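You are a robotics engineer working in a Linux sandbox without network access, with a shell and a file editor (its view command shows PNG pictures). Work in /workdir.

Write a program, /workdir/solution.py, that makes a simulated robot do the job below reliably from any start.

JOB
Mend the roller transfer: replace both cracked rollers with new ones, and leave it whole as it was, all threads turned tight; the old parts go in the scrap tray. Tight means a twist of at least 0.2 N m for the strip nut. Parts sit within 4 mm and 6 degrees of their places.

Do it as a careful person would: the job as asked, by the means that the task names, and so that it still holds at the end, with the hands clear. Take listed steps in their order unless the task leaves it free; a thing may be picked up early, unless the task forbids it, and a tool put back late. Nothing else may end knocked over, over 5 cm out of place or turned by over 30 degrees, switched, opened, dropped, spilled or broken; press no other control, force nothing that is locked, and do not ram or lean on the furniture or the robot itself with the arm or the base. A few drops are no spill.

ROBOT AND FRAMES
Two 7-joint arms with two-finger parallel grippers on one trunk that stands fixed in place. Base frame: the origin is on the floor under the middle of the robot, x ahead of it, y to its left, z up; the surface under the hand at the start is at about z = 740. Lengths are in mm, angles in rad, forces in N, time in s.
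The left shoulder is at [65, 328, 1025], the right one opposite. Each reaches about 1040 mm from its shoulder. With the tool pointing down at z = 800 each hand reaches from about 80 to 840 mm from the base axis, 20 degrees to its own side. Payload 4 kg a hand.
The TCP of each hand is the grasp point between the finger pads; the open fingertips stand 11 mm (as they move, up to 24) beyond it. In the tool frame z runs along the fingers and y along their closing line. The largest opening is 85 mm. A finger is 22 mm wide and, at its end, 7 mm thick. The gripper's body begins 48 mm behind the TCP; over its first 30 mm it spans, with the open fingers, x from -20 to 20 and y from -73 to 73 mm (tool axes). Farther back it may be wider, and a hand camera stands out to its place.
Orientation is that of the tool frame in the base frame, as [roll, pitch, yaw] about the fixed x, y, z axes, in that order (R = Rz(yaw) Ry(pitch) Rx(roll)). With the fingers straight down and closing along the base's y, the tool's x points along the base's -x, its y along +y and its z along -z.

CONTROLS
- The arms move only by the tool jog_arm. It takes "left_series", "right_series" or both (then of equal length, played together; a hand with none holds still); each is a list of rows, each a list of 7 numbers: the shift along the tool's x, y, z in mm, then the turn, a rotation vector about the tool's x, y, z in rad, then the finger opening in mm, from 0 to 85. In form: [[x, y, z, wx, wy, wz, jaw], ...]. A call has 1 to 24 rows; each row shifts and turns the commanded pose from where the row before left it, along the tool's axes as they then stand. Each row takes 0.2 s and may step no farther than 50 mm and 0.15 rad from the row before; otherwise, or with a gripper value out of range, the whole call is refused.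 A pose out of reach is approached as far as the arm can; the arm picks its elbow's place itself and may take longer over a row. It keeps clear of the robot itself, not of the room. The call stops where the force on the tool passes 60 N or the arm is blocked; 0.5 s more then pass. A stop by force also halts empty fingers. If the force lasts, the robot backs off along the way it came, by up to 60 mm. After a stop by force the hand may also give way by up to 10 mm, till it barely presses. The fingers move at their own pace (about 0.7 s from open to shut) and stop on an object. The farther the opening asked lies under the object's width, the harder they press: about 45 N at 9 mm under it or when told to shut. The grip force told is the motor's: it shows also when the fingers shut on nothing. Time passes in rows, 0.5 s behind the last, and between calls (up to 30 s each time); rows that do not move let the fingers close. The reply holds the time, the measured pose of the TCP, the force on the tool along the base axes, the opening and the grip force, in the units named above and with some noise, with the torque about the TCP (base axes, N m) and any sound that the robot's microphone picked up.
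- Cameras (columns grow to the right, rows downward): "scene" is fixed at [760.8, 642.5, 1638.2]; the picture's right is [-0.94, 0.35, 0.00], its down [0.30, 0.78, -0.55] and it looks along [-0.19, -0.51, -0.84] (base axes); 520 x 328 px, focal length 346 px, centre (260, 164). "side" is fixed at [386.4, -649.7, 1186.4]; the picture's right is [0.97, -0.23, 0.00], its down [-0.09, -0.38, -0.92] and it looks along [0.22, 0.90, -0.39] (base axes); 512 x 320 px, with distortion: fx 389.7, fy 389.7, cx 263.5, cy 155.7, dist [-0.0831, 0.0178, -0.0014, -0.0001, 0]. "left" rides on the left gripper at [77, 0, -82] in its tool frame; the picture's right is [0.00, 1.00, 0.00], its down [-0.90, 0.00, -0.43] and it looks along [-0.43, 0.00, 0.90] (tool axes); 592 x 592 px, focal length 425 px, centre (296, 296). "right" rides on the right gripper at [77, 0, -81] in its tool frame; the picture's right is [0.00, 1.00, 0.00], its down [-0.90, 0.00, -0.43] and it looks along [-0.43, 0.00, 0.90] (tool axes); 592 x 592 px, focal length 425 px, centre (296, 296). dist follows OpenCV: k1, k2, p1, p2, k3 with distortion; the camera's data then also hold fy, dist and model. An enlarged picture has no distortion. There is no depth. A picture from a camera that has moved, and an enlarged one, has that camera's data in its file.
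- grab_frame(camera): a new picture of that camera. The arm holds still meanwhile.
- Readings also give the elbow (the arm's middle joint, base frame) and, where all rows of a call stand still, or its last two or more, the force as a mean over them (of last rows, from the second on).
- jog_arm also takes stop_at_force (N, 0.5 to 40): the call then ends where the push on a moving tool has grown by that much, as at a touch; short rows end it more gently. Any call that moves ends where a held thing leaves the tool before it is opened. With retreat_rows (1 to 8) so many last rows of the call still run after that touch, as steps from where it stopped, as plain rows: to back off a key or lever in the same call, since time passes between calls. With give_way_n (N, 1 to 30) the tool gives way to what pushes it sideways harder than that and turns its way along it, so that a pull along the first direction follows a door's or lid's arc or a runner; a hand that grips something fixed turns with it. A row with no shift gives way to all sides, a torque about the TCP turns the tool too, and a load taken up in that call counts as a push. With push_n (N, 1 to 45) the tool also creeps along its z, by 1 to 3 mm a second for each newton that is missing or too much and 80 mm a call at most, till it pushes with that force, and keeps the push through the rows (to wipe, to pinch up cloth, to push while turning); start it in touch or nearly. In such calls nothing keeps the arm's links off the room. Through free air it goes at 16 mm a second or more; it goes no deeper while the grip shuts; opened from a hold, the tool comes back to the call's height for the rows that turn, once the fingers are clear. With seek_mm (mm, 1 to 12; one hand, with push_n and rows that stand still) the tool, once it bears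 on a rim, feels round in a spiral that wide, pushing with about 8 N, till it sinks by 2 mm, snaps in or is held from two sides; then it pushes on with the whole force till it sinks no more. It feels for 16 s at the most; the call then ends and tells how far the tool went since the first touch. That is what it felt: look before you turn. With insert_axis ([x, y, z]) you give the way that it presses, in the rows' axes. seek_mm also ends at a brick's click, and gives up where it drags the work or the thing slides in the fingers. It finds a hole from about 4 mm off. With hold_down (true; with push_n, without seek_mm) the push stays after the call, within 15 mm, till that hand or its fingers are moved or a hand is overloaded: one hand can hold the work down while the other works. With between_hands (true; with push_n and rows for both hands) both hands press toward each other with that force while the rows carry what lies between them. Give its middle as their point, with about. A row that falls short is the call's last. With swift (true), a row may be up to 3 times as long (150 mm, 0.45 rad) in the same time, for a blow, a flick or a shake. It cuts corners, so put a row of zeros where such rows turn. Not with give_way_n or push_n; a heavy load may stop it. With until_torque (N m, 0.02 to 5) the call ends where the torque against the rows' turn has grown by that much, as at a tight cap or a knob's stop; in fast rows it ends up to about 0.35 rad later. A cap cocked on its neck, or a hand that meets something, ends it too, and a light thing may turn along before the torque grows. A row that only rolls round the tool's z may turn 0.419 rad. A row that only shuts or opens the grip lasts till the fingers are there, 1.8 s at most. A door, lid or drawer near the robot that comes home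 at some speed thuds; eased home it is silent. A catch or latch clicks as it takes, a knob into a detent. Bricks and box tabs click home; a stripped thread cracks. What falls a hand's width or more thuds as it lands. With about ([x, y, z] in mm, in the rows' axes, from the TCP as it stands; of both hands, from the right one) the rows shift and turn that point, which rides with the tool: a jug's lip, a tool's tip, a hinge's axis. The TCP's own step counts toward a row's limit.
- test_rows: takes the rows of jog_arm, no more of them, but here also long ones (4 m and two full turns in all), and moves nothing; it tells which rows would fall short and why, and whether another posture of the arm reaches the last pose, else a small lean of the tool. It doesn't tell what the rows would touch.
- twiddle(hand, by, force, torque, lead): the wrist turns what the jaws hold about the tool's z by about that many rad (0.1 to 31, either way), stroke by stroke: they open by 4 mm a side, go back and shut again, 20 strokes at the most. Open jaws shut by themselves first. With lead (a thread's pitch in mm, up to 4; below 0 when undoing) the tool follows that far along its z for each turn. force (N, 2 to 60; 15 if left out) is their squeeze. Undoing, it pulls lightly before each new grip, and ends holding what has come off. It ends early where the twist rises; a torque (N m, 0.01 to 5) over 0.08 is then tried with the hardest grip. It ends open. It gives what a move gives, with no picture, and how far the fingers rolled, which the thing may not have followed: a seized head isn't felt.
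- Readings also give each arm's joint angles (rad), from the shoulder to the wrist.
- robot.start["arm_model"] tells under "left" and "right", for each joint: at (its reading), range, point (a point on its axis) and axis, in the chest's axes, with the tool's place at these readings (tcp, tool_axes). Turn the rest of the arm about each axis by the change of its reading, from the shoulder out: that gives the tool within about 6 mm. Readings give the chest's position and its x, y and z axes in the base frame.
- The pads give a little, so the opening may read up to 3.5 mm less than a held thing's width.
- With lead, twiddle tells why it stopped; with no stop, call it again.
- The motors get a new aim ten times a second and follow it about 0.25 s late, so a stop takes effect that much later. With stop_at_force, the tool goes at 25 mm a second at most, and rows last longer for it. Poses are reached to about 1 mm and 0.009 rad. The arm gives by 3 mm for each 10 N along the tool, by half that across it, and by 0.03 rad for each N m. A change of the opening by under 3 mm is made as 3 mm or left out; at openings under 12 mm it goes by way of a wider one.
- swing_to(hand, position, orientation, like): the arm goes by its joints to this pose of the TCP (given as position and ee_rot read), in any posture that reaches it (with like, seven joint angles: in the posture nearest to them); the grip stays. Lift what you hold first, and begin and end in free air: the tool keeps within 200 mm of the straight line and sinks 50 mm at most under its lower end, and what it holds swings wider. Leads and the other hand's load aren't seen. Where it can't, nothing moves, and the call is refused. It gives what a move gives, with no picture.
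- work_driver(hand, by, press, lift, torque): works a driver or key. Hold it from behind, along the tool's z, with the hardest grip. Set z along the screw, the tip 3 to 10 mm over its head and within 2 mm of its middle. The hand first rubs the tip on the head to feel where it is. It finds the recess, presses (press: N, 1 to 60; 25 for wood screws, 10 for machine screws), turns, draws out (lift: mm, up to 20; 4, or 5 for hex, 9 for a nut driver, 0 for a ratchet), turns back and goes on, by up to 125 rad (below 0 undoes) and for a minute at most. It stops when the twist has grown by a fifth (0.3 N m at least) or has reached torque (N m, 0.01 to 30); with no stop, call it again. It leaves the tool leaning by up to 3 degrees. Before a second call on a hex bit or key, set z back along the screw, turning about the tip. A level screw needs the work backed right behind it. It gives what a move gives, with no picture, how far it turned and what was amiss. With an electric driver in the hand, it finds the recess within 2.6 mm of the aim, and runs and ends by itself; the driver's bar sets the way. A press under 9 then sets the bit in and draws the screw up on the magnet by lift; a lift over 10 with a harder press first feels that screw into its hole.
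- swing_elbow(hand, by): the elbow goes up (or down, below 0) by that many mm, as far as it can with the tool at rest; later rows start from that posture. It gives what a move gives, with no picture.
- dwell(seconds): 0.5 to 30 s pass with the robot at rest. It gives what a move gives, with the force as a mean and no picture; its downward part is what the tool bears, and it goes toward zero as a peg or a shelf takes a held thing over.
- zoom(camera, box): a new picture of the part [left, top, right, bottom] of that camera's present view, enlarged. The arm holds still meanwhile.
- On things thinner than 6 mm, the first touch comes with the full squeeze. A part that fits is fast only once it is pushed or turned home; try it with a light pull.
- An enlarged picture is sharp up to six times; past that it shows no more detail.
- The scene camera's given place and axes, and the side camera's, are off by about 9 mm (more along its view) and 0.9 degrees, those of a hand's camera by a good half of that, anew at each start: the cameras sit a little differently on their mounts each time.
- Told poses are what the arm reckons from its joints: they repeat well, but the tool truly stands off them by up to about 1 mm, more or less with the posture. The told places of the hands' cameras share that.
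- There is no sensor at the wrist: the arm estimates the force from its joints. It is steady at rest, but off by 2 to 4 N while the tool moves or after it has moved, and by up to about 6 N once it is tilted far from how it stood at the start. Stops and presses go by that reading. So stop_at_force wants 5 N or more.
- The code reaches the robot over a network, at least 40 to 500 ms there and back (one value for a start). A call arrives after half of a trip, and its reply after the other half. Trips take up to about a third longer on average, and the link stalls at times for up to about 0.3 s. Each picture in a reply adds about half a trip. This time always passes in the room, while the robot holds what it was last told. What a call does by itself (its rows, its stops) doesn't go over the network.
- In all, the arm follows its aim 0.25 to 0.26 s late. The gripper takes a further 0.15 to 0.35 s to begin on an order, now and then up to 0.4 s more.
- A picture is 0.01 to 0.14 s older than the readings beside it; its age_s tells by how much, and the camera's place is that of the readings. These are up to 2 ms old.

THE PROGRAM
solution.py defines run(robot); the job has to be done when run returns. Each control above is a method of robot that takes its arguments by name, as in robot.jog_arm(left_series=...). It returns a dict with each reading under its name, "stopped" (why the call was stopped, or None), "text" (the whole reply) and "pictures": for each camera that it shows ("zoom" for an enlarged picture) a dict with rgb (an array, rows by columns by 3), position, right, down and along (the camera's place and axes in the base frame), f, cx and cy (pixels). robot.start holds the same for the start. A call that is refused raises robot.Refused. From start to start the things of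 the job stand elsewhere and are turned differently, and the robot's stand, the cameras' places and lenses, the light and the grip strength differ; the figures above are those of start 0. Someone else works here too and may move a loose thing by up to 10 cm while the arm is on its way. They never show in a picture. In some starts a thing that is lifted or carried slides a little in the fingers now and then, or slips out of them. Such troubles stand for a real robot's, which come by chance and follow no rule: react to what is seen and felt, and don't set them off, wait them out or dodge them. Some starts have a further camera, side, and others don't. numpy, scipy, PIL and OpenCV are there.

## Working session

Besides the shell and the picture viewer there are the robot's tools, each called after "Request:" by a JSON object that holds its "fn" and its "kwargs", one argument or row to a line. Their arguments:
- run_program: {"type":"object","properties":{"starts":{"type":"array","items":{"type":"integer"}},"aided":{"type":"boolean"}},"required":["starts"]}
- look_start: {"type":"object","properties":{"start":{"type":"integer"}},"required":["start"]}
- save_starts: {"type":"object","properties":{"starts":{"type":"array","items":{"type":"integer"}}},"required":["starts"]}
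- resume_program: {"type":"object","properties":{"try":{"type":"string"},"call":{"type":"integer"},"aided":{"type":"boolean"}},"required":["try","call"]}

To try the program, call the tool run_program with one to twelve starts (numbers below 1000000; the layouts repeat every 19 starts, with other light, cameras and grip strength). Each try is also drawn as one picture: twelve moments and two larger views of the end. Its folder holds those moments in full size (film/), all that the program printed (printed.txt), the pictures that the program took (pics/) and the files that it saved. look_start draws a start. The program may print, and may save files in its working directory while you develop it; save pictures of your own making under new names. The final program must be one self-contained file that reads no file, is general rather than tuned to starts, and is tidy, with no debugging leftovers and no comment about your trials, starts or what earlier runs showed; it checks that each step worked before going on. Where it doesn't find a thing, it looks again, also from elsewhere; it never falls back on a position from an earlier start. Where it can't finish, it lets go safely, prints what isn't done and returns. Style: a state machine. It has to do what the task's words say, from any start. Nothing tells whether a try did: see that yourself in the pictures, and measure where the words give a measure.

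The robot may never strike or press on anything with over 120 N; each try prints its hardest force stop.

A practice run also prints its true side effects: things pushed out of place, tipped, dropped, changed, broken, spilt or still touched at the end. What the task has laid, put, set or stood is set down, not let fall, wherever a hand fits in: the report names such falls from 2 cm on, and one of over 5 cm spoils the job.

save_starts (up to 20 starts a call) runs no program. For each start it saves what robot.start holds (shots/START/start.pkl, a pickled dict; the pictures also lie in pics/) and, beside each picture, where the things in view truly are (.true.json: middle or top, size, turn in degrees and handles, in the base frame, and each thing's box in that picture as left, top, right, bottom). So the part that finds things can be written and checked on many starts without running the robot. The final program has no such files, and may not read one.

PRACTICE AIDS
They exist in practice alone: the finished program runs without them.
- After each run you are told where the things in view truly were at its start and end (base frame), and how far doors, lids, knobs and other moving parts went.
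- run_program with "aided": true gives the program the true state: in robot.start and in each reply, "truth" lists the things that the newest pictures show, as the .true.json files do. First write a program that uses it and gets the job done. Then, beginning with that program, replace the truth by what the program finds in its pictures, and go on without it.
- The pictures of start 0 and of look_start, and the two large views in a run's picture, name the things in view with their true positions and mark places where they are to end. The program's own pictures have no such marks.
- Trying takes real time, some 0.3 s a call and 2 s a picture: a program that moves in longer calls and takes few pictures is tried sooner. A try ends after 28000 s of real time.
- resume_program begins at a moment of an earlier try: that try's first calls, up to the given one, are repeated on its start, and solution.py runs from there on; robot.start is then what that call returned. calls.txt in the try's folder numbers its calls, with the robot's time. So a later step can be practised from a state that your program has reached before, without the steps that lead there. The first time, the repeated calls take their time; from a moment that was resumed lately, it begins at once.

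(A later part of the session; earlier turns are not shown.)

Request:
{"fn": "run_program", "kwargs": {
  "starts": [0,1,2,5,6,7,8,9,10,11,12,13],
  "aided": true
}}

```text
start 0: the program ran to its end; ended at 855 s after 374 calls; force stops 0; side effects: none; picture: runs/012_start0/film.png
truly, at the start (base frame, mm): white roller middle [620.0, 260.0, 777.0], turned -90.0 degrees; white roller middle [650.0, -114.0, 765.0], turned -90.0 degrees; white roller middle [620.0, 172.0, 777.0], turned -90.0 degrees; white roller middle [620.0, 128.0, 777.0], turned -90.0 degrees; white roller middle [650.0, -166.0, 765.0], turned -90.0 degrees; white roller middle [620.0, 40.0, 777.0], turned -90.0 degrees; guide strip middle [551.0, 150.0, 792.0], turned -90.0 degrees; guide strip middle [689.0, 150.0, 792.0], turned -90.0 degrees; strip nut middle [551.0, 150.0, 805.0], turned -90.0 degrees; strip nut middle [689.0, 150.0, 805.0], turned -90.0 degrees; cracked roller middle [620.0, 216.0, 777.0], turned -90.0 degrees; cracked roller middle [620.0, 84.0, 777.0], turned -90.0 degrees; scrap tray top [551.0, 470.0, 744.0], turned -103.0 degrees; scrap tray middle [551.0, 470.0, 760.0], turned -103.0 degrees
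truly, at the end (base frame, mm): white roller middle [620.0, 260.0, 777.0], turned -90.0 degrees; white roller middle [620.0, 84.0, 777.0], turned -90.0 degrees; white roller middle [620.0, 172.0, 777.0], turned -90.0 degrees; white roller middle [620.0, 128.0, 777.0], turned -90.0 degrees; white roller middle [621.0, 216.0, 777.0], turned -90.0 degrees; white roller middle [620.0, 40.0, 777.0], turned -90.0 degrees; guide strip middle [551.0, 150.0, 792.0], turned -90.0 degrees; guide strip middle [689.0, 150.0, 792.0], turned -90.0 degrees; strip nut middle [551.0, 150.0, 805.0], turned -123.0 degrees; strip nut middle [689.0, 150.0, 805.0], turned -120.0 degrees; cracked roller middle [545.0, 443.0, 757.0], turned -103.0 degrees; cracked roller middle [555.0, 491.0, 757.0], turned -104.0 degrees; scrap tray top [551.0, 470.0, 744.0], turned -103.0 degrees; scrap tray middle [551.0, 470.0, 760.0], turned -103.0 degrees
The transfer is mended.

start 1: the program ran to its end; ended at 861 s after 369 calls; force stops 0; side effects: none; picture: runs/012_start1/film.png
truly, at the start (base frame, mm): white roller middle [620.0, 60.0, 777.0], turned -90.0 degrees; white roller middle [650.0, -313.0, 765.0], turned -90.0 degrees; white roller middle [620.0, -28.0, 777.0], turned -90.0 degrees; white roller middle [620.0, -72.0, 777.0], turned -90.0 degrees; white roller middle [650.0, -366.0, 765.0], turned -90.0 degrees; white roller middle [620.0, -160.0, 777.0], turned -90.0 degrees; guide strip middle [551.0, -50.0, 792.0], turned -90.0 degrees; guide strip middle [689.0, -50.0, 792.0], turned -90.0 degrees; strip nut middle [551.0, -50.0, 805.0], turned -90.0 degrees; strip nut middle [689.0, -50.0, 805.0], turned -90.0 degrees; cracked roller middle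 [620.0, 16.0, 777.0], turned -90.0 degrees; cracked roller middle [620.0, -116.0, 777.0], turned -90.0 degrees; scrap tray top [597.0, 259.0, 744.0], turned -67.0 degrees; scrap tray middle [597.0, 259.0, 760.0], turned -67.0 degrees
truly, at the end (base frame, mm): white roller middle [620.0, 60.0, 777.0], turned -90.0 degrees; white roller middle [620.0, -116.0, 777.0], turned -90.0 degrees; white roller middle [620.0, -28.0, 777.0], turned -90.0 degrees; white roller middle [620.0, -71.0, 777.0], turned -90.0 degrees; white roller middle [620.0, 16.0, 777.0], turned -90.0 degrees; white roller middle [620.0, -160.0, 777.0], turned -90.0 degrees; guide strip middle [551.0, -49.0, 792.0], turned -90.0 degrees; guide strip middle [689.0, -50.0, 792.0], turned -90.0 degrees; strip nut middle [551.0, -50.0, 805.0], turned -114.0 degrees; strip nut middle [689.0, -50.0, 805.0], turned -126.0 degrees; cracked roller middle [589.0, 283.0, 757.0], turned -67.0 degrees; cracked roller middle [605.0, 235.0, 757.0], turned -67.0 degrees; scrap tray top [598.0, 259.0, 744.0], turned -67.0 degrees; scrap tray middle [598.0, 259.0, 760.0], turned -67.0 degrees
The transfer is mended.

start 2: the program ran to its end; ended at 534 s after 230 calls; force stops 0; side effects: none; picture: runs/012_start2/film.png
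truly, at the start (base frame, mm): white roller middle [570.0, 160.0, 777.0], turned -90.0 degrees; white roller middle [600.0, -213.0, 765.0], turned -90.0 degrees; white roller middle [570.0, 72.0, 777.0], turned -90.0 degrees; white roller middle [570.0, 28.0, 777.0], turned -90.0 degrees; white roller middle [600.0, -266.0, 765.0], turned -90.0 degrees; white roller middle [570.0, -60.0, 777.0], turned -90.0 degrees; guide strip middle [501.0, 50.0, 792.0], turned -90.0 degrees; guide strip middle [639.0, 50.0, 792.0], turned -90.0 degrees; strip nut middle [501.0, 50.0, 805.0], turned -90.0 degrees; strip nut middle [639.0, 50.0, 805.0], turned -90.0 degrees; cracked roller middle [570.0, 116.0, 777.0], turned -90.0 degrees; cracked roller middle [570.0, -16.0, 777.0], turned -90.0 degrees; scrap tray top [511.0, 361.0, 744.0], turned -60.0 degrees; scrap tray middle [511.0, 361.0, 760.0], turned -60.0 degrees
truly, at the end (base frame, mm): white roller middle [570.0, 160.0, 777.0], turned -90.0 degrees; white roller middle [568.0, -16.0, 777.0], turned -90.0 degrees; white roller middle [570.0, 72.0, 777.0], turned -90.0 degrees; white roller middle [570.0, 28.0, 777.0], turned -90.0 degrees; white roller middle [568.0, 116.0, 777.0], turned -90.0 degrees; white roller middle [570.0, -60.0, 777.0], turned -90.0 degrees; guide strip middle [396.0, 42.0, 746.0], turned -91.0 degrees; guide strip middle [356.0, -53.0, 746.0], turned -90.0 degrees; strip nut middle [447.0, 94.0, 747.0], turned 68.0 degrees; strip nut middle [445.0, 4.0, 747.0], turned -22.0 degrees; cracked roller middle [499.0, 380.0, 757.0], turned -60.0 degrees; cracked roller middle [522.0, 341.0, 757.0], turned -60.0 degrees; scrap tray top [511.0, 361.0, 744.0], turned -60.0 degrees; scrap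 tray middle [511.0, 361.0, 760.0], turned -60.0 degrees
fit_strip: the left hand does not reach far enough with the strip
fit_strip: the left hand does not reach far enough with the strip
fit_strip: the left hand does not reach far enough with the strip
fit_strip: the left hand does not reach far enough with the strip
fit_strip: the left hand does not reach far enough with the strip
fit_strip: the left hand does not reach far enough with the strip
Not done: nut (x -69, y +0), nut (x +69, y +0), strip (x -69, y +0), strip (x +69, y +0)

start 5: the program ran to its end; ended at 1163 s after 482 calls; force stops 0; side effects: none; picture: runs/012_start5/film.png
truly, at the start (base frame, mm): white roller middle [620.0, 110.0, 777.0], turned -90.0 degrees; white roller middle [650.0, -264.0, 765.0], turned -90.0 degrees; white roller middle [620.0, 22.0, 777.0], turned -90.0 degrees; white roller middle [620.0, -22.0, 777.0], turned -90.0 degrees; white roller middle [650.0, -316.0, 765.0], turned -90.0 degrees; white roller middle [620.0, -110.0, 777.0], turned -90.0 degrees; guide strip middle [551.0, 0.0, 792.0], turned -90.0 degrees; guide strip middle [689.0, 0.0, 792.0], turned -90.0 degrees; strip nut middle [551.0, 0.0, 805.0], turned -90.0 degrees; strip nut middle [689.0, 0.0, 805.0], turned -90.0 degrees; cracked roller middle [620.0, 66.0, 777.0], turned -90.0 degrees; cracked roller middle [620.0, -66.0, 777.0], turned -90.0 degrees; scrap tray top [535.0, 281.0, 744.0], turned -55.0 degrees; scrap tray middle [535.0, 281.0, 760.0], turned -55.0 degrees
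truly, at the end (base frame, mm): white roller middle [620.0, 110.0, 777.0], turned -90.0 degrees; white roller middle [619.0, -66.0, 777.0], turned -90.0 degrees; white roller middle [620.0, 22.0, 777.0], turned -90.0 degrees; white roller middle [620.0, -22.0, 777.0], turned -90.0 degrees; white roller middle [619.0, 66.0, 777.0], turned -90.0 degrees; white roller middle [620.0, -110.0, 777.0], turned -90.0 degrees; guide strip middle [551.0, -1.0, 792.0], turned -90.0 degrees; guide strip middle [689.0, -1.0, 792.0], turned -90.0 degrees; strip nut middle [551.0, 0.0, 805.0], turned 128.0 degrees; strip nut middle [689.0, 0.0, 805.0], turned -121.0 degrees; cracked roller middle [519.0, 302.0, 757.0], turned -55.0 degrees; cracked roller middle [547.0, 264.0, 757.0], turned -55.0 degrees; scrap tray top [535.0, 281.0, 744.0], turned -54.0 degrees; scrap tray middle [535.0, 281.0, 760.0], turned -54.0 degrees
take_off_nut: the nut (x -69, y +0) does not come off
The transfer is mended.

start 6: the program ran to its end; ended at 1739 s after 1237 calls; force stops 0; side effects: none; picture: runs/012_start6/film.png
truly, at the start (base frame, mm): white roller middle [570.0, 60.0, 777.0], turned -90.0 degrees; white roller middle [600.0, -313.0, 765.0], turned -90.0 degrees; white roller middle [570.0, -28.0, 777.0], turned -90.0 degrees; white roller middle [570.0, -72.0, 777.0], turned -90.0 degrees; white roller middle [600.0, -366.0, 765.0], turned -90.0 degrees; white roller middle [570.0, -160.0, 777.0], turned -90.0 degrees; guide strip middle [501.0, -50.0, 792.0], turned -90.0 degrees; guide strip middle [639.0, -50.0, 792.0], turned -90.0 degrees; strip nut middle [501.0, -50.0, 805.0], turned -90.0 degrees; strip nut middle [639.0, -50.0, 805.0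], turned -90.0 degrees; cracked roller middle [570.0, 16.0, 777.0], turned -90.0 degrees; cracked roller middle [570.0, -116.0, 777.0], turned -90.0 degrees; scrap tray top [498.0, 286.0, 744.0], turned -122.0 degrees; scrap tray middle [498.0, 286.0, 760.0], turned -122.0 degrees
truly, at the end (base frame, mm): white roller middle [570.0, 61.0, 777.0], turned -90.0 degrees; white roller middle [569.0, -115.0, 777.0], turned -90.0 degrees; white roller middle [570.0, -28.0, 777.0], turned -90.0 degrees; white roller middle [570.0, -71.0, 777.0], turned -90.0 degrees; white roller middle [569.0, 16.0, 777.0], turned -90.0 degrees; white roller middle [570.0, -160.0, 777.0], turned -90.0 degrees; guide strip middle [501.0, -50.0, 792.0], turned -90.0 degrees; guide strip middle [639.0, -50.0, 792.0], turned -90.0 degrees; strip nut middle [501.0, -50.0, 805.0], turned 36.0 degrees; strip nut middle [639.0, -50.0, 805.0], turned -146.0 degrees; cracked roller middle [495.0, 257.0, 757.0], turned -122.0 degrees; cracked roller middle [511.0, 304.0, 757.0], turned -123.0 degrees; scrap tray top [498.0, 286.0, 744.0], turned -122.0 degrees; scrap tray middle [498.0, 286.0, 760.0], turned -122.0 degrees
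The transfer is mended.

start 7: the program ran to its end; ended at 995 s after 410 calls; force stops 0; side effects: none; picture: runs/012_start7/film.png
truly, at the start (base frame, mm): white roller middle [620.0, 210.0, 777.0], turned -90.0 degrees; white roller middle [650.0, -164.0, 765.0], turned -90.0 degrees; white roller middle [620.0, 122.0, 777.0], turned -90.0 degrees; white roller middle [620.0, 78.0, 777.0], turned -90.0 degrees; white roller middle [650.0, -216.0, 765.0], turned -90.0 degrees; white roller middle [620.0, -10.0, 777.0], turned -90.0 degrees; guide strip middle [551.0, 100.0, 792.0], turned -90.0 degrees; guide strip middle [689.0, 100.0, 792.0], turned -90.0 degrees; strip nut middle [551.0, 100.0, 805.0], turned -90.0 degrees; strip nut middle [689.0, 100.0, 805.0], turned -90.0 degrees; cracked roller middle [620.0, 166.0, 777.0], turned -90.0 degrees; cracked roller middle [620.0, 34.0, 777.0], turned -90.0 degrees; scrap tray top [689.0, 402.0, 744.0], turned -85.0 degrees; scrap tray middle [689.0, 402.0, 760.0], turned -85.0 degrees
truly, at the end (base frame, mm): white roller middle [620.0, 210.0, 777.0], turned -90.0 degrees; white roller middle [618.0, 34.0, 777.0], turned -90.0 degrees; white roller middle [620.0, 122.0, 777.0], turned -90.0 degrees; white roller middle [620.0, 78.0, 777.0], turned -90.0 degrees; white roller middle [620.0, 166.0, 777.0], turned -90.0 degrees; white roller middle [620.0, -10.0, 777.0], turned -90.0 degrees; guide strip middle [551.0, 100.0, 792.0], turned -90.0 degrees; guide strip middle [688.0, 100.0, 792.0], turned -90.0 degrees; strip nut middle [551.0, 100.0, 805.0], turned 139.0 degrees; strip nut middle [689.0, 100.0, 805.0], turned -125.0 degrees; cracked roller middle [690.0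, 376.0, 757.0], turned -86.0 degrees; cracked roller middle [686.0, 429.0, 757.0], turned -86.0 degrees; scrap tray top [689.0, 402.0, 744.0], turned -85.0 degrees; scrap tray middle [689.0, 402.0, 760.0], turned -85.0 degrees
take_off_nut: the nut (x +69, y +0) does not come off
fit_roller: the new roller (x +0, y -66) has slipped out of the fingers
The transfer is mended.

start 8: the program ran to its end; ended at 553 s after 239 calls; force stops 0; side effects: none; picture: runs/012_start8/film.png
truly, at the start (base frame, mm): white roller middle [570.0, 160.0, 777.0], turned -90.0 degrees; white roller middle [600.0, -214.0, 765.0], turned -90.0 degrees; white roller middle [570.0, 72.0, 777.0], turned -90.0 degrees; white roller middle [570.0, 28.0, 777.0], turned -90.0 degrees; white roller middle [600.0, -266.0, 765.0], turned -90.0 degrees; white roller middle [570.0, -60.0, 777.0], turned -90.0 degrees; guide strip middle [501.0, 50.0, 792.0], turned -90.0 degrees; guide strip middle [639.0, 50.0, 792.0], turned -90.0 degrees; strip nut middle [501.0, 50.0, 805.0], turned -90.0 degrees; strip nut middle [639.0, 50.0, 805.0], turned -90.0 degrees; cracked roller middle [570.0, 116.0, 777.0], turned -90.0 degrees; cracked roller middle [570.0, -16.0, 777.0], turned -90.0 degrees; scrap tray top [478.0, 300.0, 744.0], turned -79.0 degrees; scrap tray middle [478.0, 300.0, 760.0], turned -79.0 degrees; leaflet middle [854.0, 2.0, 873.0], turned -106.0 degrees
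truly, at the end (base frame, mm): white roller middle [570.0, 160.0, 777.0], turned -90.0 degrees; white roller middle [569.0, -16.0, 777.0], turned -90.0 degrees; white roller middle [570.0, 72.0, 777.0], turned -90.0 degrees; white roller middle [570.0, 28.0, 777.0], turned -90.0 degrees; white roller middle [570.0, 116.0, 777.0], turned -90.0 degrees; white roller middle [570.0, -60.0, 777.0], turned -90.0 degrees; guide strip middle [400.0, 38.0, 746.0], turned -90.0 degrees; guide strip middle [361.0, -51.0, 746.0], turned -91.0 degrees; strip nut middle [444.0, 96.0, 747.0], turned 68.0 degrees; strip nut middle [445.0, 4.0, 747.0], turned -23.0 degrees; cracked roller middle [479.0, 279.0, 757.0], turned -80.0 degrees; cracked roller middle [472.0, 325.0, 757.0], turned -79.0 degrees; scrap tray top [478.0, 300.0, 744.0], turned -79.0 degrees; scrap tray middle [478.0, 300.0, 760.0], turned -79.0 degrees
take_off_strip: the strip (x -69, y +0) has slipped out of the fingers
fit_strip: the left hand does not reach far enough with the strip
fit_strip: the left hand does not reach far enough with the strip
fit_strip: the left hand does not reach far enough with the strip
fit_strip: the left hand does not reach far enough with the strip
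fit_strip: the left hand does not reach far enough with the strip
fit_strip: the left hand does not reach far enough with the strip
Not done: nut (x -69, y +0), nut (x +69, y +0), strip (x -69, y +0), strip (x +69, y +0)

start 9: the program ran to its end; ended at 778 s after 350 calls; force stops 0; side effects: none; picture: runs/012_start9/film.png
truly, at the start (base frame, mm): white roller middle [570.0, 260.0, 777.0], turned -90.0 degrees; white roller middle [600.0, -113.0, 765.0], turned -90.0 degrees; white roller middle [570.0, 172.0, 777.0], turned -90.0 degrees; white roller middle [570.0, 128.0, 777.0], turned -90.0 degrees; white roller middle [600.0, -166.0, 765.0], turned -90.0 degrees; white roller middle [570.0, 40.0, 777.0], turned -90.0 degrees; guide strip middle [501.0, 150.0, 792.0], turned -90.0 degrees; guide strip middle [639.0, 150.0, 792.0], turned -90.0 degrees; strip nut middle [501.0, 150.0, 805.0], turned -90.0 degrees; strip nut middle [639.0, 150.0, 805.0], turned -90.0 degrees; cracked roller middle [570.0, 216.0, 777.0], turned -90.0 degrees; cracked roller middle [570.0, 84.0, 777.0], turned -90.0 degrees; scrap tray top [570.0, 470.0, 744.0], turned -71.0 degrees; scrap tray middle [570.0, 470.0, 760.0], turned -71.0 degrees
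truly, at the end (base frame, mm): white roller middle [570.0, 260.0, 777.0], turned -90.0 degrees; white roller middle [600.0, -113.0, 765.0], turned -90.0 degrees; white roller middle [570.0, 172.0, 777.0], turned -90.0 degrees; white roller middle [570.0, 128.0, 777.0], turned -90.0 degrees; white roller middle [600.0, -166.0, 765.0], turned -90.0 degrees; white roller middle [570.0, 40.0, 777.0], turned -90.0 degrees; guide strip middle [501.0, 150.0, 792.0], turned -90.0 degrees; guide strip middle [639.0, 150.0, 792.0], turned -90.0 degrees; strip nut middle [443.0, 194.0, 747.0], turned 158.0 degrees; strip nut middle [545.0, 148.0, 758.0], turned 127.0 degrees; cracked roller middle [570.0, 216.0, 777.0], turned -90.0 degrees; cracked roller middle [570.0, 84.0, 777.0], turned -90.0 degrees; scrap tray top [570.0, 470.0, 744.0], turned -71.0 degrees; scrap tray middle [570.0, 470.0, 760.0], turned -71.0 degrees
take_off_nut: the nut (x +69, y +0) has slipped out of the fingers
take_off_nut: the nut (x +69, y +0) is not to be seen
take_off_nut: the nut (x +69, y +0) is not to be seen
take_off_nut: the nut (x +69, y +0) is not to be seen
take_off_nut: the nut (x +69, y +0) is not to be seen
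take_off_nut: the nut (x +69, y +0) is not to be seen
Not done: nut (x -69, y +0), nut (x +69, y +0), strip (x -69, y +0), strip (x +69, y +0), cracked roller (x +0, y +66), cracked roller (x +0, y -66), new roller (x +0, y +66), new roller (x +0, y -66)

start 10: the program ran to its end; ended at 510 s after 227 calls; force stops 0; side effects: none; picture: runs/012_start10/film.png
truly, at the start (base frame, mm): white roller middle [570.0, 110.0, 777.0], turned -90.0 degrees; white roller middle [600.0, -264.0, 765.0], turned -90.0 degrees; white roller middle [570.0, 22.0, 777.0], turned -90.0 degrees; white roller middle [570.0, -22.0, 777.0], turned -90.0 degrees; white roller middle [600.0, -316.0, 765.0], turned -90.0 degrees; white roller middle [570.0, -110.0, 777.0], turned -90.0 degrees; guide strip middle [501.0, 0.0, 792.0], turned -90.0 degrees; guide strip middle [639.0, 0.0, 792.0], turned -90.0 degrees; strip nut middle [501.0, 0.0, 805.0], turned -90.0 degrees; strip nut middle [639.0, 0.0, 805.0], turned -90.0 degrees; cracked roller middle [570.0, 66.0, 777.0], turned -90.0 degrees; cracked roller middle [570.0, -66.0, 777.0], turned -90.0 degrees; scrap tray top [621.0, 309.0, 744.0], turned -61.0 degrees; scrap tray middle [621.0, 309.0, 760.0], turned -61.0 degrees; leaflet middle [900.0, -98.0, 873.0], turned -94.0 degrees
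truly, at the end (base frame, mm): white roller middle [570.0, 110.0, 777.0], turned -90.0 degrees; white roller middle [568.0, -66.0, 777.0], turned -90.0 degrees; white roller middle [570.0, 22.0, 777.0], turned -90.0 degrees; white roller middle [570.0, -22.0, 777.0], turned -90.0 degrees; white roller middle [569.0, 66.0, 777.0], turned -90.0 degrees; white roller middle [570.0, -110.0, 777.0], turned -90.0 degrees; guide strip middle [381.0, 18.0, 746.0], turned -90.0 degrees; guide strip middle [342.0, 73.0, 746.0], turned -90.0 degrees; strip nut middle [445.0, 44.0, 747.0], turned 112.0 degrees; strip nut middle [443.0, -47.0, 747.0], turned 112.0 degrees; cracked roller middle [610.0, 330.0, 757.0], turned -61.0 degrees; cracked roller middle [634.0, 288.0, 757.0], turned -61.0 degrees; scrap tray top [622.0, 309.0, 744.0], turned -61.0 degrees; scrap tray middle [622.0, 309.0, 760.0], turned -61.0 degrees
fit_strip: the right hand does not reach far enough with the strip
fit_strip: the right hand does not reach far enough with the strip
fit_strip: the right hand does not reach far enough with the strip
fit_strip: the right hand does not reach far enough with the strip
fit_strip: the right hand does not reach far enough with the strip
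fit_strip: the right hand does not reach far enough with the strip
Not done: nut (x -69, y +0), nut (x +69, y +0), strip (x -69, y +0), strip (x +69, y +0)

start 11: the program ran to its end; ended at 1312 s after 666 calls; force stops 0; side effects: none; picture: runs/012_start11/film.png
truly, at the start (base frame, mm): white roller middle [670.0, 210.0, 777.0], turned -90.0 degrees; white roller middle [700.0, -164.0, 765.0], turned -90.0 degrees; white roller middle [670.0, 122.0, 777.0], turned -90.0 degrees; white roller middle [670.0, 78.0, 777.0], turned -90.0 degrees; white roller middle [700.0, -216.0, 765.0], turned -90.0 degrees; white roller middle [670.0, -10.0, 777.0], turned -90.0 degrees; guide strip middle [601.0, 100.0, 792.0], turned -90.0 degrees; guide strip middle [739.0, 100.0, 792.0], turned -90.0 degrees; strip nut middle [601.0, 100.0, 805.0], turned -90.0 degrees; strip nut middle [739.0, 100.0, 805.0], turned -90.0 degrees; cracked roller middle [670.0, 166.0, 777.0], turned -90.0 degrees; cracked roller middle [670.0, 34.0, 777.0], turned -90.0 degrees; scrap tray top [652.0, 409.0, 744.0], turned -94.0 degrees; scrap tray middle [652.0, 409.0, 760.0], turned -94.0 degrees
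truly, at the end (base frame, mm): white roller middle [670.0, 210.0, 777.0], turned -90.0 degrees; white roller middle [669.0, 34.0, 777.0], turned -90.0 degrees; white roller middle [670.0, 122.0, 777.0], turned -90.0 degrees; white roller middle [670.0, 78.0, 777.0], turned -90.0 degrees; white roller middle [670.0, 166.0, 777.0], turned -90.0 degrees; white roller middle [670.0, -10.0, 777.0], turned -90.0 degrees; guide strip middle [601.0, 99.0, 792.0], turned -90.0 degrees; guide strip middle [739.0, 100.0, 792.0], turned -90.0 degrees; strip nut middle [601.0, 100.0, 805.0], turned 149.0 degrees; strip nut middle [739.0, 100.0, 805.0], turned 130.0 degrees; cracked roller middle [649.0, 380.0, 757.0], turned -94.0 degrees; cracked roller middle [657.0, 434.0, 757.0], turned -94.0 degrees; scrap tray top [652.0, 409.0, 744.0], turned -94.0 degrees; scrap tray middle [652.0, 409.0, 760.0], turned -94.0 degrees
fit_nut: the fingers have lost the nut
The transfer is mended.

start 12: the program ran to its end; ended at 1031 s after 374 calls; force stops 0; side effects: none; picture: runs/012_start12/film.png
truly, at the start (base frame, mm): white roller middle [620.0, 60.0, 777.0], turned -90.0 degrees; white roller middle [650.0, -313.0, 765.0], turned -90.0 degrees; white roller middle [620.0, -28.0, 777.0], turned -90.0 degrees; white roller middle [620.0, -72.0, 777.0], turned -90.0 degrees; white roller middle [650.0, -366.0, 765.0], turned -90.0 degrees; white roller middle [620.0, -160.0, 777.0], turned -90.0 degrees; guide strip middle [551.0, -50.0, 792.0], turned -90.0 degrees; guide strip middle [689.0, -50.0, 792.0], turned -90.0 degrees; strip nut middle [551.0, -50.0, 805.0], turned -90.0 degrees; strip nut middle [689.0, -50.0, 805.0], turned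 -90.0 degrees; cracked roller middle [620.0, 16.0, 777.0], turned -90.0 degrees; cracked roller middle [620.0, -116.0, 777.0], turned -90.0 degrees; scrap tray top [557.0, 268.0, 744.0], turned -121.0 degrees; scrap tray middle [557.0, 268.0, 760.0], turned -121.0 degrees
truly, at the end (base frame, mm): white roller middle [620.0, 61.0, 777.0], turned -90.0 degrees; white roller middle [619.0, -116.0, 777.0], turned -90.0 degrees; white roller middle [620.0, -28.0, 777.0], turned -90.0 degrees; white roller middle [620.0, -72.0, 777.0], turned -90.0 degrees; white roller middle [619.0, 16.0, 777.0], turned -90.0 degrees; white roller middle [620.0, -160.0, 777.0], turned -90.0 degrees; guide strip middle [550.0, -49.0, 792.0], turned -90.0 degrees; guide strip middle [689.0, -49.0, 792.0], turned -90.0 degrees; strip nut middle [551.0, -50.0, 805.0], turned -118.0 degrees; strip nut middle [689.0, -50.0, 805.0], turned -124.0 degrees; cracked roller middle [543.0, 245.0, 757.0], turned -122.0 degrees; cracked roller middle [567.0, 290.0, 757.0], turned -123.0 degrees; scrap tray top [557.0, 268.0, 744.0], turned -121.0 degrees; scrap tray middle [557.0, 268.0, 760.0], turned -121.0 degrees
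The transfer is mended.

start 13: the program ran to its end; ended at 544 s after 236 calls; force stops 0; side effects: none; picture: runs/012_start13/film.png
truly, at the start (base frame, mm): white roller middle [570.0, 160.0, 777.0], turned -90.0 degrees; white roller middle [600.0, -214.0, 765.0], turned -90.0 degrees; white roller middle [570.0, 72.0, 777.0], turned -90.0 degrees; white roller middle [570.0, 28.0, 777.0], turned -90.0 degrees; white roller middle [600.0, -266.0, 765.0], turned -90.0 degrees; white roller middle [570.0, -60.0, 777.0], turned -90.0 degrees; guide strip middle [501.0, 50.0, 792.0], turned -90.0 degrees; guide strip middle [639.0, 50.0, 792.0], turned -90.0 degrees; strip nut middle [501.0, 50.0, 805.0], turned -90.0 degrees; strip nut middle [639.0, 50.0, 805.0], turned -90.0 degrees; cracked roller middle [570.0, 116.0, 777.0], turned -90.0 degrees; cracked roller middle [570.0, -16.0, 777.0], turned -90.0 degrees; scrap tray top [641.0, 362.0, 744.0], turned -71.0 degrees; scrap tray middle [641.0, 362.0, 760.0], turned -71.0 degrees
truly, at the end (base frame, mm): white roller middle [570.0, 160.0, 777.0], turned -90.0 degrees; white roller middle [568.0, -16.0, 777.0], turned -90.0 degrees; white roller middle [570.0, 72.0, 777.0], turned -90.0 degrees; white roller middle [570.0, 28.0, 777.0], turned -90.0 degrees; white roller middle [568.0, 116.0, 777.0], turned -90.0 degrees; white roller middle [570.0, -60.0, 777.0], turned -90.0 degrees; guide strip middle [403.0, 48.0, 746.0], turned -90.0 degrees; guide strip middle [366.0, -41.0, 746.0], turned -90.0 degrees; strip nut middle [445.0, 96.0, 747.0], turned 67.0 degrees; strip nut middle [469.0, -55.0, 747.0], turned 67.0 degrees; cracked roller middle [650.0, 342.0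, 757.0], turned -71.0 degrees; cracked roller middle [636.0, 383.0, 757.0], turned -72.0 degrees; scrap tray top [641.0, 362.0, 744.0], turned -71.0 degrees; scrap tray middle [641.0, 362.0, 760.0], turned -71.0 degrees
fit_roller: the new roller (x +0, y +66) does not sit in its place
fit_strip: the left hand does not reach far enough with the strip
fit_strip: the left hand does not reach far enough with the strip
fit_strip: the left hand does not reach far enough with the strip
fit_strip: the left hand does not reach far enough with the strip
fit_strip: the left hand does not reach far enough with the strip
fit_strip: the left hand does not reach far enough with the strip
Not done: nut (x -69, y +0), nut (x +69, y +0), strip (x -69, y +0), strip (x +69, y +0)
```

```bash
cd /workdir; for s in 7 8 9; do echo "== $s"; grep -n -B6 -A3 'has slipped' runs/012_start$s/log.txt | cut -c1-230; done; echo == 13; grep -n -B16 -A12 'does not sit' runs/012_start13/log.txt | cut -c1-200
```

```text
== 7
313-      fit roller_model [ 650.03 -163.23  765.98    0.      0.39   -0.13] 0.95
314-    SEEN new roller (x +0, y -66) [ 650.03 -163.23  765.98    0.      0.39   -0.13] err [0.03 0.77 0.98] yaw -90.0 tilt 11
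315-      #222 t574 r jog_a n6  p[649.3, -163.3, 812.2] F[-1.0, 0.2, -0.6] M[-0.1, -0.11, 0.03] w36.9/0.1 q 0.2 0.9 -0.2 1.1 0.1 1.1 -0.4 
316-      #223 t576 r jog_a n10 {'stop_at_force': 7.0} p[648.9, -162.9, 784.9] F[-0.8, 0.0, 0.4] M[-0.05, -0.17, 0.17] w36.9/0.0 q 0.2 1.0 -0.1 1.2 0.2 1.0 -0.4 
317-      #224 t577 r jog_a n1  p[648.8, -163.1, 785.1] F[-0.8, -0.6, 0.0] M[-0.09, -0.23, 0.04] w25.5/47.3 q 0.2 1.0 -0.1 1.2 0.2 1.0 -0.4 
318-      #225 t579 r jog_a n10 {'stop_at_force': 25} p[649.0, -163.2, 808.0] F[-0.5, 0.3, -0.3] M[-0.15, -0.21, 0.14] w0.0/38.1 q 0.2 0.9 -0.2 1.1 0.1 1.1 -0.4 ['stopped in row 8 (right hand): the held thing left the tool; the co
319:fit_roller: the new roller (x +0, y -66) has slipped out of the fingers
320-STATE let_go #225 t579 wall 1427
321-      #226 t580 r jog_a n1  p[649.0, -163.2, 808.2] F[-0.5, 0.4, -0.5] M[-0.13, -0.18, 0.14] w29.9/0.1 q 0.2 1.0 -0.2 1.1 0.1 1.1 -0.4 
322-      #227 t585 r jog_a n19 {'stop_at_force': 15} p[648.9, -163.2, 865.3] F[-1.6, 0.6, 0.3] M[-0.16, -0.29, 0.04] w29.9/0.0 q 0.2 0.9 -0.2 1.1 0.1 1.2 -0.4 
== 8
168-      #121 t365 l jog_a n8  p[351.3, 57.9, 1016.2] F[1.0, -2.0, -1.4] M[0.11, -0.09, 0.22] w85.0/0.0 q 1.8 0.2 1.0 1.9 0.1 0.9 -0.9 
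169-    v033 #122 l overview f425 at [ 351.69   57.68 1016.03]
170-      #123 t369 l jog_a n14  p[500.9, 56.6, 842.0] F[0.7, 0.2, 0.2] M[0.05, -0.09, 0.15] w27.7/0.1 q 0.3 0.7 -0.1 1.7 -0.3 0.7 1.4 
171-      #124 t372 l jog_a n10 {'stop_at_force': 7.0} p[500.5, 56.6, 814.4] F[0.1, -0.2, 0.0] M[-0.01, -0.11, 0.04] w27.7/0.0 q 0.3 0.7 -0.1 1.7 -0.3 0.6 1.4 
172-      #125 t373 l jog_a n1  p[500.9, 56.7, 814.5] F[0.8, -1.1, -1.0] M[0.05, -0.04, -0.07] w14.0/44.1 q 0.3 0.7 -0.1 1.7 -0.3 0.6 1.4 
173-      #126 t376 l jog_a n10 {'stop_at_force': 25} p[500.7, 57.0, 843.5] F[1.5, -0.4, -0.1] M[0.01, 0.05, -0.04] w0.0/36.3 q 0.3 0.7 -0.1 1.7 -0.3 0.7 1.4 ['stopped in row 10 (left hand): the held thing left the tool; the comma
174:take_off_strip: the strip (x -69, y +0) has slipped out of the fingers
175-STATE let_go #126 t376 wall 870
176-      #127 t377 l jog_a n1  p[500.8, 57.2, 843.6] F[1.5, -0.3, -0.3] M[-0.01, 0.02, -0.06] w29.9/0.0 q 0.3 0.7 -0.1 1.7 -0.3 0.7 1.4 
177-      #128 t379 l jog_a n7 {'stop_at_force': 15} p[500.6, 57.0, 864.3] F[0.0, 0.0, 0.4] M[-0.06, -0.31, -0.09] w29.9/0.0 q 0.3 0.6 -0.1 1.7 -0.3 0.7 1.4 
== 9
145-      fit nut_model [638.57 149.03 826.17  -0.19   0.36 111.18] 0.98
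146-    v030 #107 l hold nut f1572 at [638.48 149.49 845.42]
147-    HOLD nut (x +69, y +0) True [ 0.   -0.03 19.03] pitch -0.17 yaw 0.01 err [-0.09  0.16  0.57] yaw -174.0 tilt 0
148-    SEAT nut (x +69, y +0) [ 0.15 -0.25  7.3 ]
149-    PLACE [-126.    -44.      6.92]
150-      #108 t343 l jog_a n20  p[561.0, 131.3, 847.7] F[0.1, -0.9, -0.9] M[0.12, 0.14, 0.0] w0.0/30.5 q 2.9 -1.0 2.0 1.5 0.9 1.2 -2.2 ['stopped in row 9 (left hand): the held thing left the tool; the commanded pose is now the me
151:take_off_nut: the nut (x +69, y +0) has slipped out of the fingers
152-STATE let_go #108 t343 wall 781
153-      #109 t344 l jog_a n1  p[561.1, 131.4, 847.7] F[-0.1, -1.2, -1.0] M[0.15, 0.08, 0.01] w30.0/0.0 q 2.9 -1.0 2.0 1.5 0.9 1.2 -2.2 
154-      #110 t346 l jog_a n6 {'stop_at_force': 15} p[561.2, 131.3, 865.6] F[-1.5, 0.0, -2.1] M[-0.03, -0.21, 0.0] w30.0/0.1 q 2.9 -1.0 2.0 1.4 0.9 1.3 -2.2 
== 13
264-      fit roller_model [571.75 113.15 802.06  -0.26  -0.09  -0.16] 0.89
265-    HOLD new roller (x +0, y +66) True [ 1.15  0.89 18.79] pitch -0.03 yaw 0.17 err [ 3.15 -1.45 -0.69] yaw -90.0 tilt 10
266-      #187 t473 r jog_a n1  p[569.4, 115.7, 817.7] F[1.3, -0.1, 0.4] M[0.0, 0.2, -0.07] w25.5/39.3 q 0.7 1.1 -0.1 0.7 0.1 1.3 -0.8 
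267-      #188 t474 r jog_a n1  p[570.4, 115.0, 818.8] F[0.6, 0.1, 0.3] M[-0.01, 0.08, -0.14] w25.5/40.0 q 0.7 1.1 -0.1 0.7 0.1 1.3 -0.8 
268-      #189 t475 r jog_a n1  p[569.9, 116.0, 817.9] F[0.6, -0.4, -0.2] M[0.08, 0.06, -0.15] w25.5/39.5 q 0.7 1.1 -0.1 0.8 0.1 1.3 -0.8 
269-      #190 t476 r jog_a n1  p[569.6, 115.8, 818.8] F[0.7, -0.2, 0.0] M[0.09, 0.2, -0.18] w25.5/39.4 q 0.7 1.1 -0.1 0.8 0.1 1.3 -0.8 
270-      #191 t477 r jog_a n1  p[569.8, 115.7, 818.5] F[0.4, 0.4, 0.1] M[0.03, 0.07, -0.16] w25.5/40.6 q 0.7 1.1 -0.1 0.8 0.1 1.3 -0.8 
271-    SETTLED [-0.03  0.02 -0.05  0.09 -0.26 -0.21]
272-      #192 t480 r jog_a n10 {'stop_at_force': 7.0} p[569.7, 115.5, 795.6] F[-0.1, -0.6, 0.5] M[0.01, 0.17, -0.11] w25.5/39.6 q 0.7 1.1 -0.1 0.8 0.1 1.2 -0.8 ["stopped in row 10 (right hand): the f
273-    LOWERED new roller (x +0, y +66) 1.1
274-      #193 t481 r jog_a n1  p[569.7, 115.5, 795.5] F[0.2, -0.3, -0.1] M[0.03, 0.17, -0.11] w36.9/0.0 q 0.7 1.1 -0.1 0.8 0.1 1.2 -0.8 
275-      #194 t482 r jog_a n1  p[569.3, 115.3, 825.0] F[0.9, 0.7, 0.6] M[-0.15, 0.22, 0.03] w36.9/0.0 q 0.7 1.1 -0.1 0.7 0.1 1.3 -0.8 
276-      #195 t484 r jog_a n5  p[565.2, 115.2, 916.8] F[0.9, -0.8, -0.6] M[-0.11, 0.1, -0.09] w84.8/0.0 q 0.8 0.8 -0.0 1.1 0.3 1.1 -0.9 
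277-    v051 #196 r close new roller f425 at [564.94 114.69 916.79]
278-      fit roller_model [569.23 114.46 778.73  -0.    -2.47  -0.18] 0.95
279-    SEEN new roller (x +0, y +66) [569.23 114.46 778.73  -0.    -2.47  -0.18] err [ 1.23 -1.54  1.73] yaw -90.0 tilt 11
280:fit_roller: the new roller (x +0, y +66) does not sit in its place
281-STATE let_go #196 t484 wall 1119
282-STATE fit_roller #196 t484 wall 1119
283-      #197 t486 r jog_a n1  p[565.5, 115.3, 938.8] F[0.3, 0.3, -0.5] M[-0.24, -0.06, -0.13] w84.8/0.0 q 0.8 0.8 -0.0 1.0 0.3 1.1 -0.9 
284-      #198 t490 r swing n0  p[354.1, -454.5, 1045.2] F[1.9, -0.9, -0.2] M[0.09, 0.18, 0.11] w84.8/0.1 q -0.3 0.0 0.1 1.8 -0.0 1.3 0.0 
285-      #199 t493 l jog_a n10  p[566.2, 115.1, 919.1] F[-0.2, -0.5, -1.2] M[0.02, -0.09, -0.1] w85.3/0.1 q 0.4 0.5 -0.2 1.6 0.4 0.7 -0.7 
286-    v052 #200 l close new roller f425 at [565.92 114.99 918.94]
287-      fit roller_model [567.76 117.29 777.96  -0.    -0.59  -0.11] 0.94
288-    SEEN new roller (x +0, y +66) [567.76 117.29 777.96  -0.    -0.59  -0.11] err [-0.24  1.29  0.96] yaw -90.0 tilt 11
289-STATE fit_roller #200 t493 wall 1135
290-      #201 t495 l jog_a n1  p[565.3, 114.8, 939.7] F[-0.6, 0.5, -2.1] M[0.01, -0.1, -0.17] w85.3/0.1 q 0.3 0.5 -0.2 1.6 0.3 0.8 -0.7 
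291-      #202 t498 l swing n0  p[354.7, 454.4, 1044.7] F[1.3, -1.4, -0.8] M[0.35, 0.27, 0.02] w85.3/0.1 q -0.4 0.0 0.0 1.8 -0.0 1.3 0.0 
292-      #203 t501 r jog_a n9  p[596.6, -217.2, 908.1] F[0.9, -0.1, 0.8] M[-0.09, 0.09, -0.04] w84.8/0.1 q 0.1 0.5 -0.2 1.7 0.3 0.7 -0.5 
```

```bash
cd /workdir && echo == 5; grep -n -B22 -A6 'does not come off' runs/012_start5/log.txt | cut -c1-170;  echo == 11; grep -n -B8 -A3 'lost the nut' runs/012_start11/log.txt | cut -c1-220; for s in 0 1 5 6 7 11 12; do echo -n "$s: "; grep TIGHT runs/012_start$s/log.txt | tr -d '\n' | tr -s ' ' | sed 's/TIGHT//g' | cut -c1-700; echo; done
```

```text
== 5
86-      #58 t129 l jog_a n13 {'swift': True} p[551.1, -0.1, 826.9] F[3.1, -3.4, -8.3] M[-0.26, 0.04, -0.16] w24.1/51.7 q 1.1 1.1 1.1 1.3 -1.0 1.3 -1.8 
87-      #59 t136 l jog_a n15 {'swift': True} p[551.4, 0.0, 827.3] F[3.0, -3.4, -0.4] M[0.07, 0.11, -0.13] w24.1/51.7 q 0.1 1.1 -1.1 1.2 1.0 1.3 1.8 
88-      #60 t142 l jog_a n13 {'swift': True} p[551.1, -0.2, 827.7] F[5.4, -2.9, -7.6] M[-0.02, 0.01, 0.01] w24.1/51.7 q 1.0 1.0 1.0 1.3 -0.9 1.3 -1.8 
89-      #61 t148 l jog_a n15 {'swift': True} p[550.2, -0.3, 828.2] F[1.0, -2.3, 0.2] M[-0.13, 0.14, -0.09] w24.1/51.6 q 0.2 1.1 -0.9 1.2 0.8 1.2 1.9 
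90-      #62 t153 l jog_a n13 {'swift': True} p[550.9, 1.0, 828.7] F[2.8, -1.7, -6.1] M[-0.02, -0.16, -0.2] w24.1/51.8 q 1.0 1.0 1.0 1.3 -0.9 1.3 -1.8 
91-      #63 t159 l jog_a n15 {'swift': True} p[550.6, -0.2, 828.8] F[0.9, -1.4, 1.4] M[-0.25, -0.07, -0.15] w24.1/52.0 q 0.1 1.1 -1.1 1.2 1.0 1.3 1.8 
92-      #64 t164 l jog_a n13 {'swift': True} p[551.1, 0.7, 829.5] F[3.5, -1.8, -6.3] M[-0.09, -0.04, -0.18] w24.1/51.4 q 1.1 1.1 1.1 1.3 -0.9 1.3 -1.8 
93-      #65 t171 l jog_a n15 {'swift': True} p[549.7, -0.0, 829.2] F[-0.2, -2.5, 0.9] M[-0.08, -0.13, -0.17] w24.1/51.2 q 0.1 1.1 -1.1 1.2 1.0 1.3 1.8 
94-      #66 t176 l jog_a n13 {'swift': True} p[551.0, 1.4, 829.9] F[3.6, -1.6, -8.1] M[0.05, -0.11, -0.03] w24.1/51.5 q 1.0 1.0 0.9 1.3 -0.8 1.2 -1.8 
95-      #67 t182 l jog_a n15 {'swift': True} p[550.1, -0.2, 830.4] F[1.3, -2.7, 0.2] M[0.05, 0.18, -0.15] w24.1/52.4 q 0.2 1.0 -0.9 1.2 0.8 1.2 1.9 
96-      #68 t187 l jog_a n13 {'swift': True} p[551.0, 0.9, 831.0] F[5.0, -1.9, -6.8] M[-0.04, 0.17, -0.12] w24.1/51.6 q 1.0 1.0 1.0 1.3 -0.8 1.3 -1.8 
97-      #69 t194 l jog_a n15 {'swift': True} p[550.6, -0.0, 830.7] F[1.1, -1.9, 0.4] M[-0.28, 0.11, -0.2] w24.1/52.1 q 0.1 1.1 -1.1 1.2 1.0 1.3 1.8 
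98-      #70 t199 l jog_a n13 {'swift': True} p[551.2, 0.7, 831.5] F[3.2, -0.5, -6.1] M[-0.17, -0.14, -0.2] w24.1/51.5 q 1.0 1.0 1.0 1.3 -0.9 1.3 -1.8 
99-      #71 t205 l jog_a n15 {'swift': True} p[550.4, -0.1, 831.6] F[0.4, -1.9, -0.5] M[-0.18, -0.12, -0.16] w24.1/52.2 q 0.1 1.1 -1.1 1.2 1.0 1.3 1.8 
100-      #72 t210 l jog_a n13 {'swift': True} p[550.5, 0.7, 835.3] F[2.5, -1.3, -0.8] M[0.1, 0.07, -0.07] w24.1/52.4 q 1.0 1.0 0.9 1.3 -0.7 1.2 -1.9 
101-      #73 t216 l jog_a n15 {'swift': True} p[550.4, 0.2, 832.5] F[1.1, -3.1, 0.7] M[0.06, 0.01, -0.11] w24.1/52.4 q 0.2 1.0 -0.9 1.2 0.8 1.2 1.9 
102-      #74 t222 l jog_a n13 {'swift': True} p[550.4, 0.4, 836.4] F[1.4, -1.8, -2.2] M[0.15, -0.22, -0.14] w24.1/51.8 q 1.0 1.0 1.0 1.3 -0.8 1.3 -1.8 
103-      #75 t228 l jog_a n15 {'swift': True} p[550.3, 0.5, 832.9] F[0.3, -1.7, 0.3] M[-0.09, -0.02, -0.15] w24.1/51.8 q 0.1 1.1 -1.1 1.2 1.0 1.3 1.8 
104-      #76 t233 l jog_a n13 {'swift': True} p[550.2, 0.4, 837.2] F[3.3, -1.2, -1.7] M[0.01, 0.13, -0.37] w24.1/51.9 q 1.0 1.0 1.0 1.3 -0.9 1.3 -1.8 
105-      #77 t239 l jog_a n15 {'swift': True} p[550.1, 0.3, 833.7] F[-0.2, -1.4, 0.9] M[0.04, 0.02, -0.17] w24.1/51.7 q 0.1 1.1 -1.1 1.2 1.0 1.3 1.8 
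106-      #78 t244 l jog_a n13 {'swift': True} p[550.3, 0.9, 837.8] F[2.2, -1.1, -0.3] M[0.11, 0.1, -0.16] w24.1/52.2 q 1.1 1.1 1.1 1.3 -0.9 1.3 -1.8 
107-      #79 t251 l jog_a n15 {'swift': True} p[549.7, 0.5, 833.8] F[0.3, -2.5, 1.3] M[0.05, 0.02, -0.09] w24.1/52.4 q 0.2 1.1 -1.0 1.2 0.9 1.3 1.8 
108:take_off_nut: the nut (x -69, y +0) does not come off
109-STATE let_go #79 t251 wall 545
110-      #80 t252 l jog_a n1  p[549.6, 1.1, 833.9] F[-1.1, -1.2, 0.2] M[0.21, -0.05, -0.12] w33.8/0.0 q 0.2 1.1 -1.0 1.2 0.9 1.3 1.8 
111-      #81 t255 l jog_a n11 {'stop_at_force': 15} p[549.7, 1.1, 867.2] F[-0.8, -0.8, -1.1] M[0.08, 0.05, -0.11] w33.8/0.1 q 0.2 1.1 -1.0 1.2 0.9 1.4 1.8 
112-STATE take_off_nut #81 t255 wall 549
113-      #82 t260 l jog_a n22  p[402.7, 1.0, 1005.6] F[-1.2, -0.7, 0.9] M[0.15, -0.08, -0.03] w85.0/0.0 q 0.6 0.3 -0.4 1.7 0.5 1.0 -1.2 
114-    v023 #83 l overview f425 at [ 400.83    1.11 1005.64]
== 11
605-      #478 t976 l jog_a n1  p[729.8, 100.4, 830.7] F[-0.6, 1.0, -1.8] M[-0.06, 0.08, -0.07] w24.0/47.0 q 0.9 1.2 1.3 1.2 -1.3 1.2 0.4 
606-      #479 t977 l jog_a n1  p[729.9, 101.2, 830.7] F[-0.8, 0.5, -1.6] M[0.02, 0.18, 0.02] w24.0/47.9 q 0.9 1.2 1.3 1.2 -1.3 1.2 0.4 
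607-      #480 t978 l jog_a n1  p[729.9, 101.5, 830.7] F[-1.2, 0.1, -2.5] M[0.09, 0.11, 0.15] w24.0/47.7 q 0.9 1.2 1.3 1.2 -1.3 1.2 0.5 
608-      #481 t979 l jog_a n1  p[730.0, 101.9, 830.9] F[-1.9, 0.9, -2.1] M[0.04, 0.16, 0.11] w24.0/48.1 q 0.8 1.2 1.3 1.2 -1.3 1.2 0.6 
609-    TIGHT False 0.11
610-      #482 t984 l jog_a n7 {'swift': True} p[732.6, 92.4, 833.4] F[0.6, 0.0, 6.6] M[-0.01, 0.14, 0.0] w26.0/47.9 q 0.8 1.4 1.5 0.7 -1.1 1.5 -0.9 
611-      #483 t987 l jog_a n17 {'until_torque': 0.3} p[729.7, 106.9, 839.6] F[-0.4, 0.6, 3.9] M[-0.2, 0.52, 0.14] w0.0/37.1 q 0.8 1.2 1.2 1.2 -1.2 1.1 0.7 ['stopped in row 9 (left hand): the held thing left the tool; th
612-      #484 t991 l jog_a n7 {'swift': True} p[730.0, 92.8, 839.5] F[0.7, -0.3, 1.8] M[0.16, 0.39, 0.22] w0.0/39.0 q 0.8 1.4 1.5 0.7 -1.1 1.5 -0.9 
613:fit_nut: the fingers have lost the nut
614-STATE let_go #484 t991 wall 2098
615-      #485 t993 l jog_a n1  p[730.0, 92.8, 839.4] F[0.8, -0.8, 1.2] M[0.21, 0.37, 0.17] w29.9/0.1 q 0.8 1.4 1.5 0.7 -1.1 1.5 -0.9 
616-      #486 t995 l jog_a n9 {'stop_at_force': 15} p[730.2, 93.1, 865.0] F[0.9, 0.2, 2.6] M[-0.1, 0.25, 0.18] w29.9/0.1 q 0.8 1.3 1.5 0.7 -1.1 1.5 -0.9 
0:   True 0.52  True 0.5

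1:   True 0.63  True 0.71

5:   False 0.17  False 0.25  True 0.44  True 0.56

6:   False 0.03  False 0.05  False 0.2  False 0.12  False 0.28  False 0.36  False 0.26  False 0.33  False 0.23  False 0.48  False 0.38  False 0.46  False 0.4  False 0.48  True 0.56  False -0.01  False 0.15  False 0.21  False 0.21  False 0.13  False 0.3  False 0.28  False 0.39  False 0.31  False 0.33  False 0.34  False 0.52  False 0.51  False 0.49  False 0.47  False 0.25  False 0.12  False 0.24  False 0.03  False 0.14  False 0.01  True 0.5

7:   True 0.6  True 0.71

11:   False 0.01  False -0.02  False 0.18  False 0.18  False 0.12  False 0.19  False 0.11  False 0.1  True 0.67  False 0.2  False -0.05  False 0.2  True 0.58

12:   True 0.66  True 0.59
```

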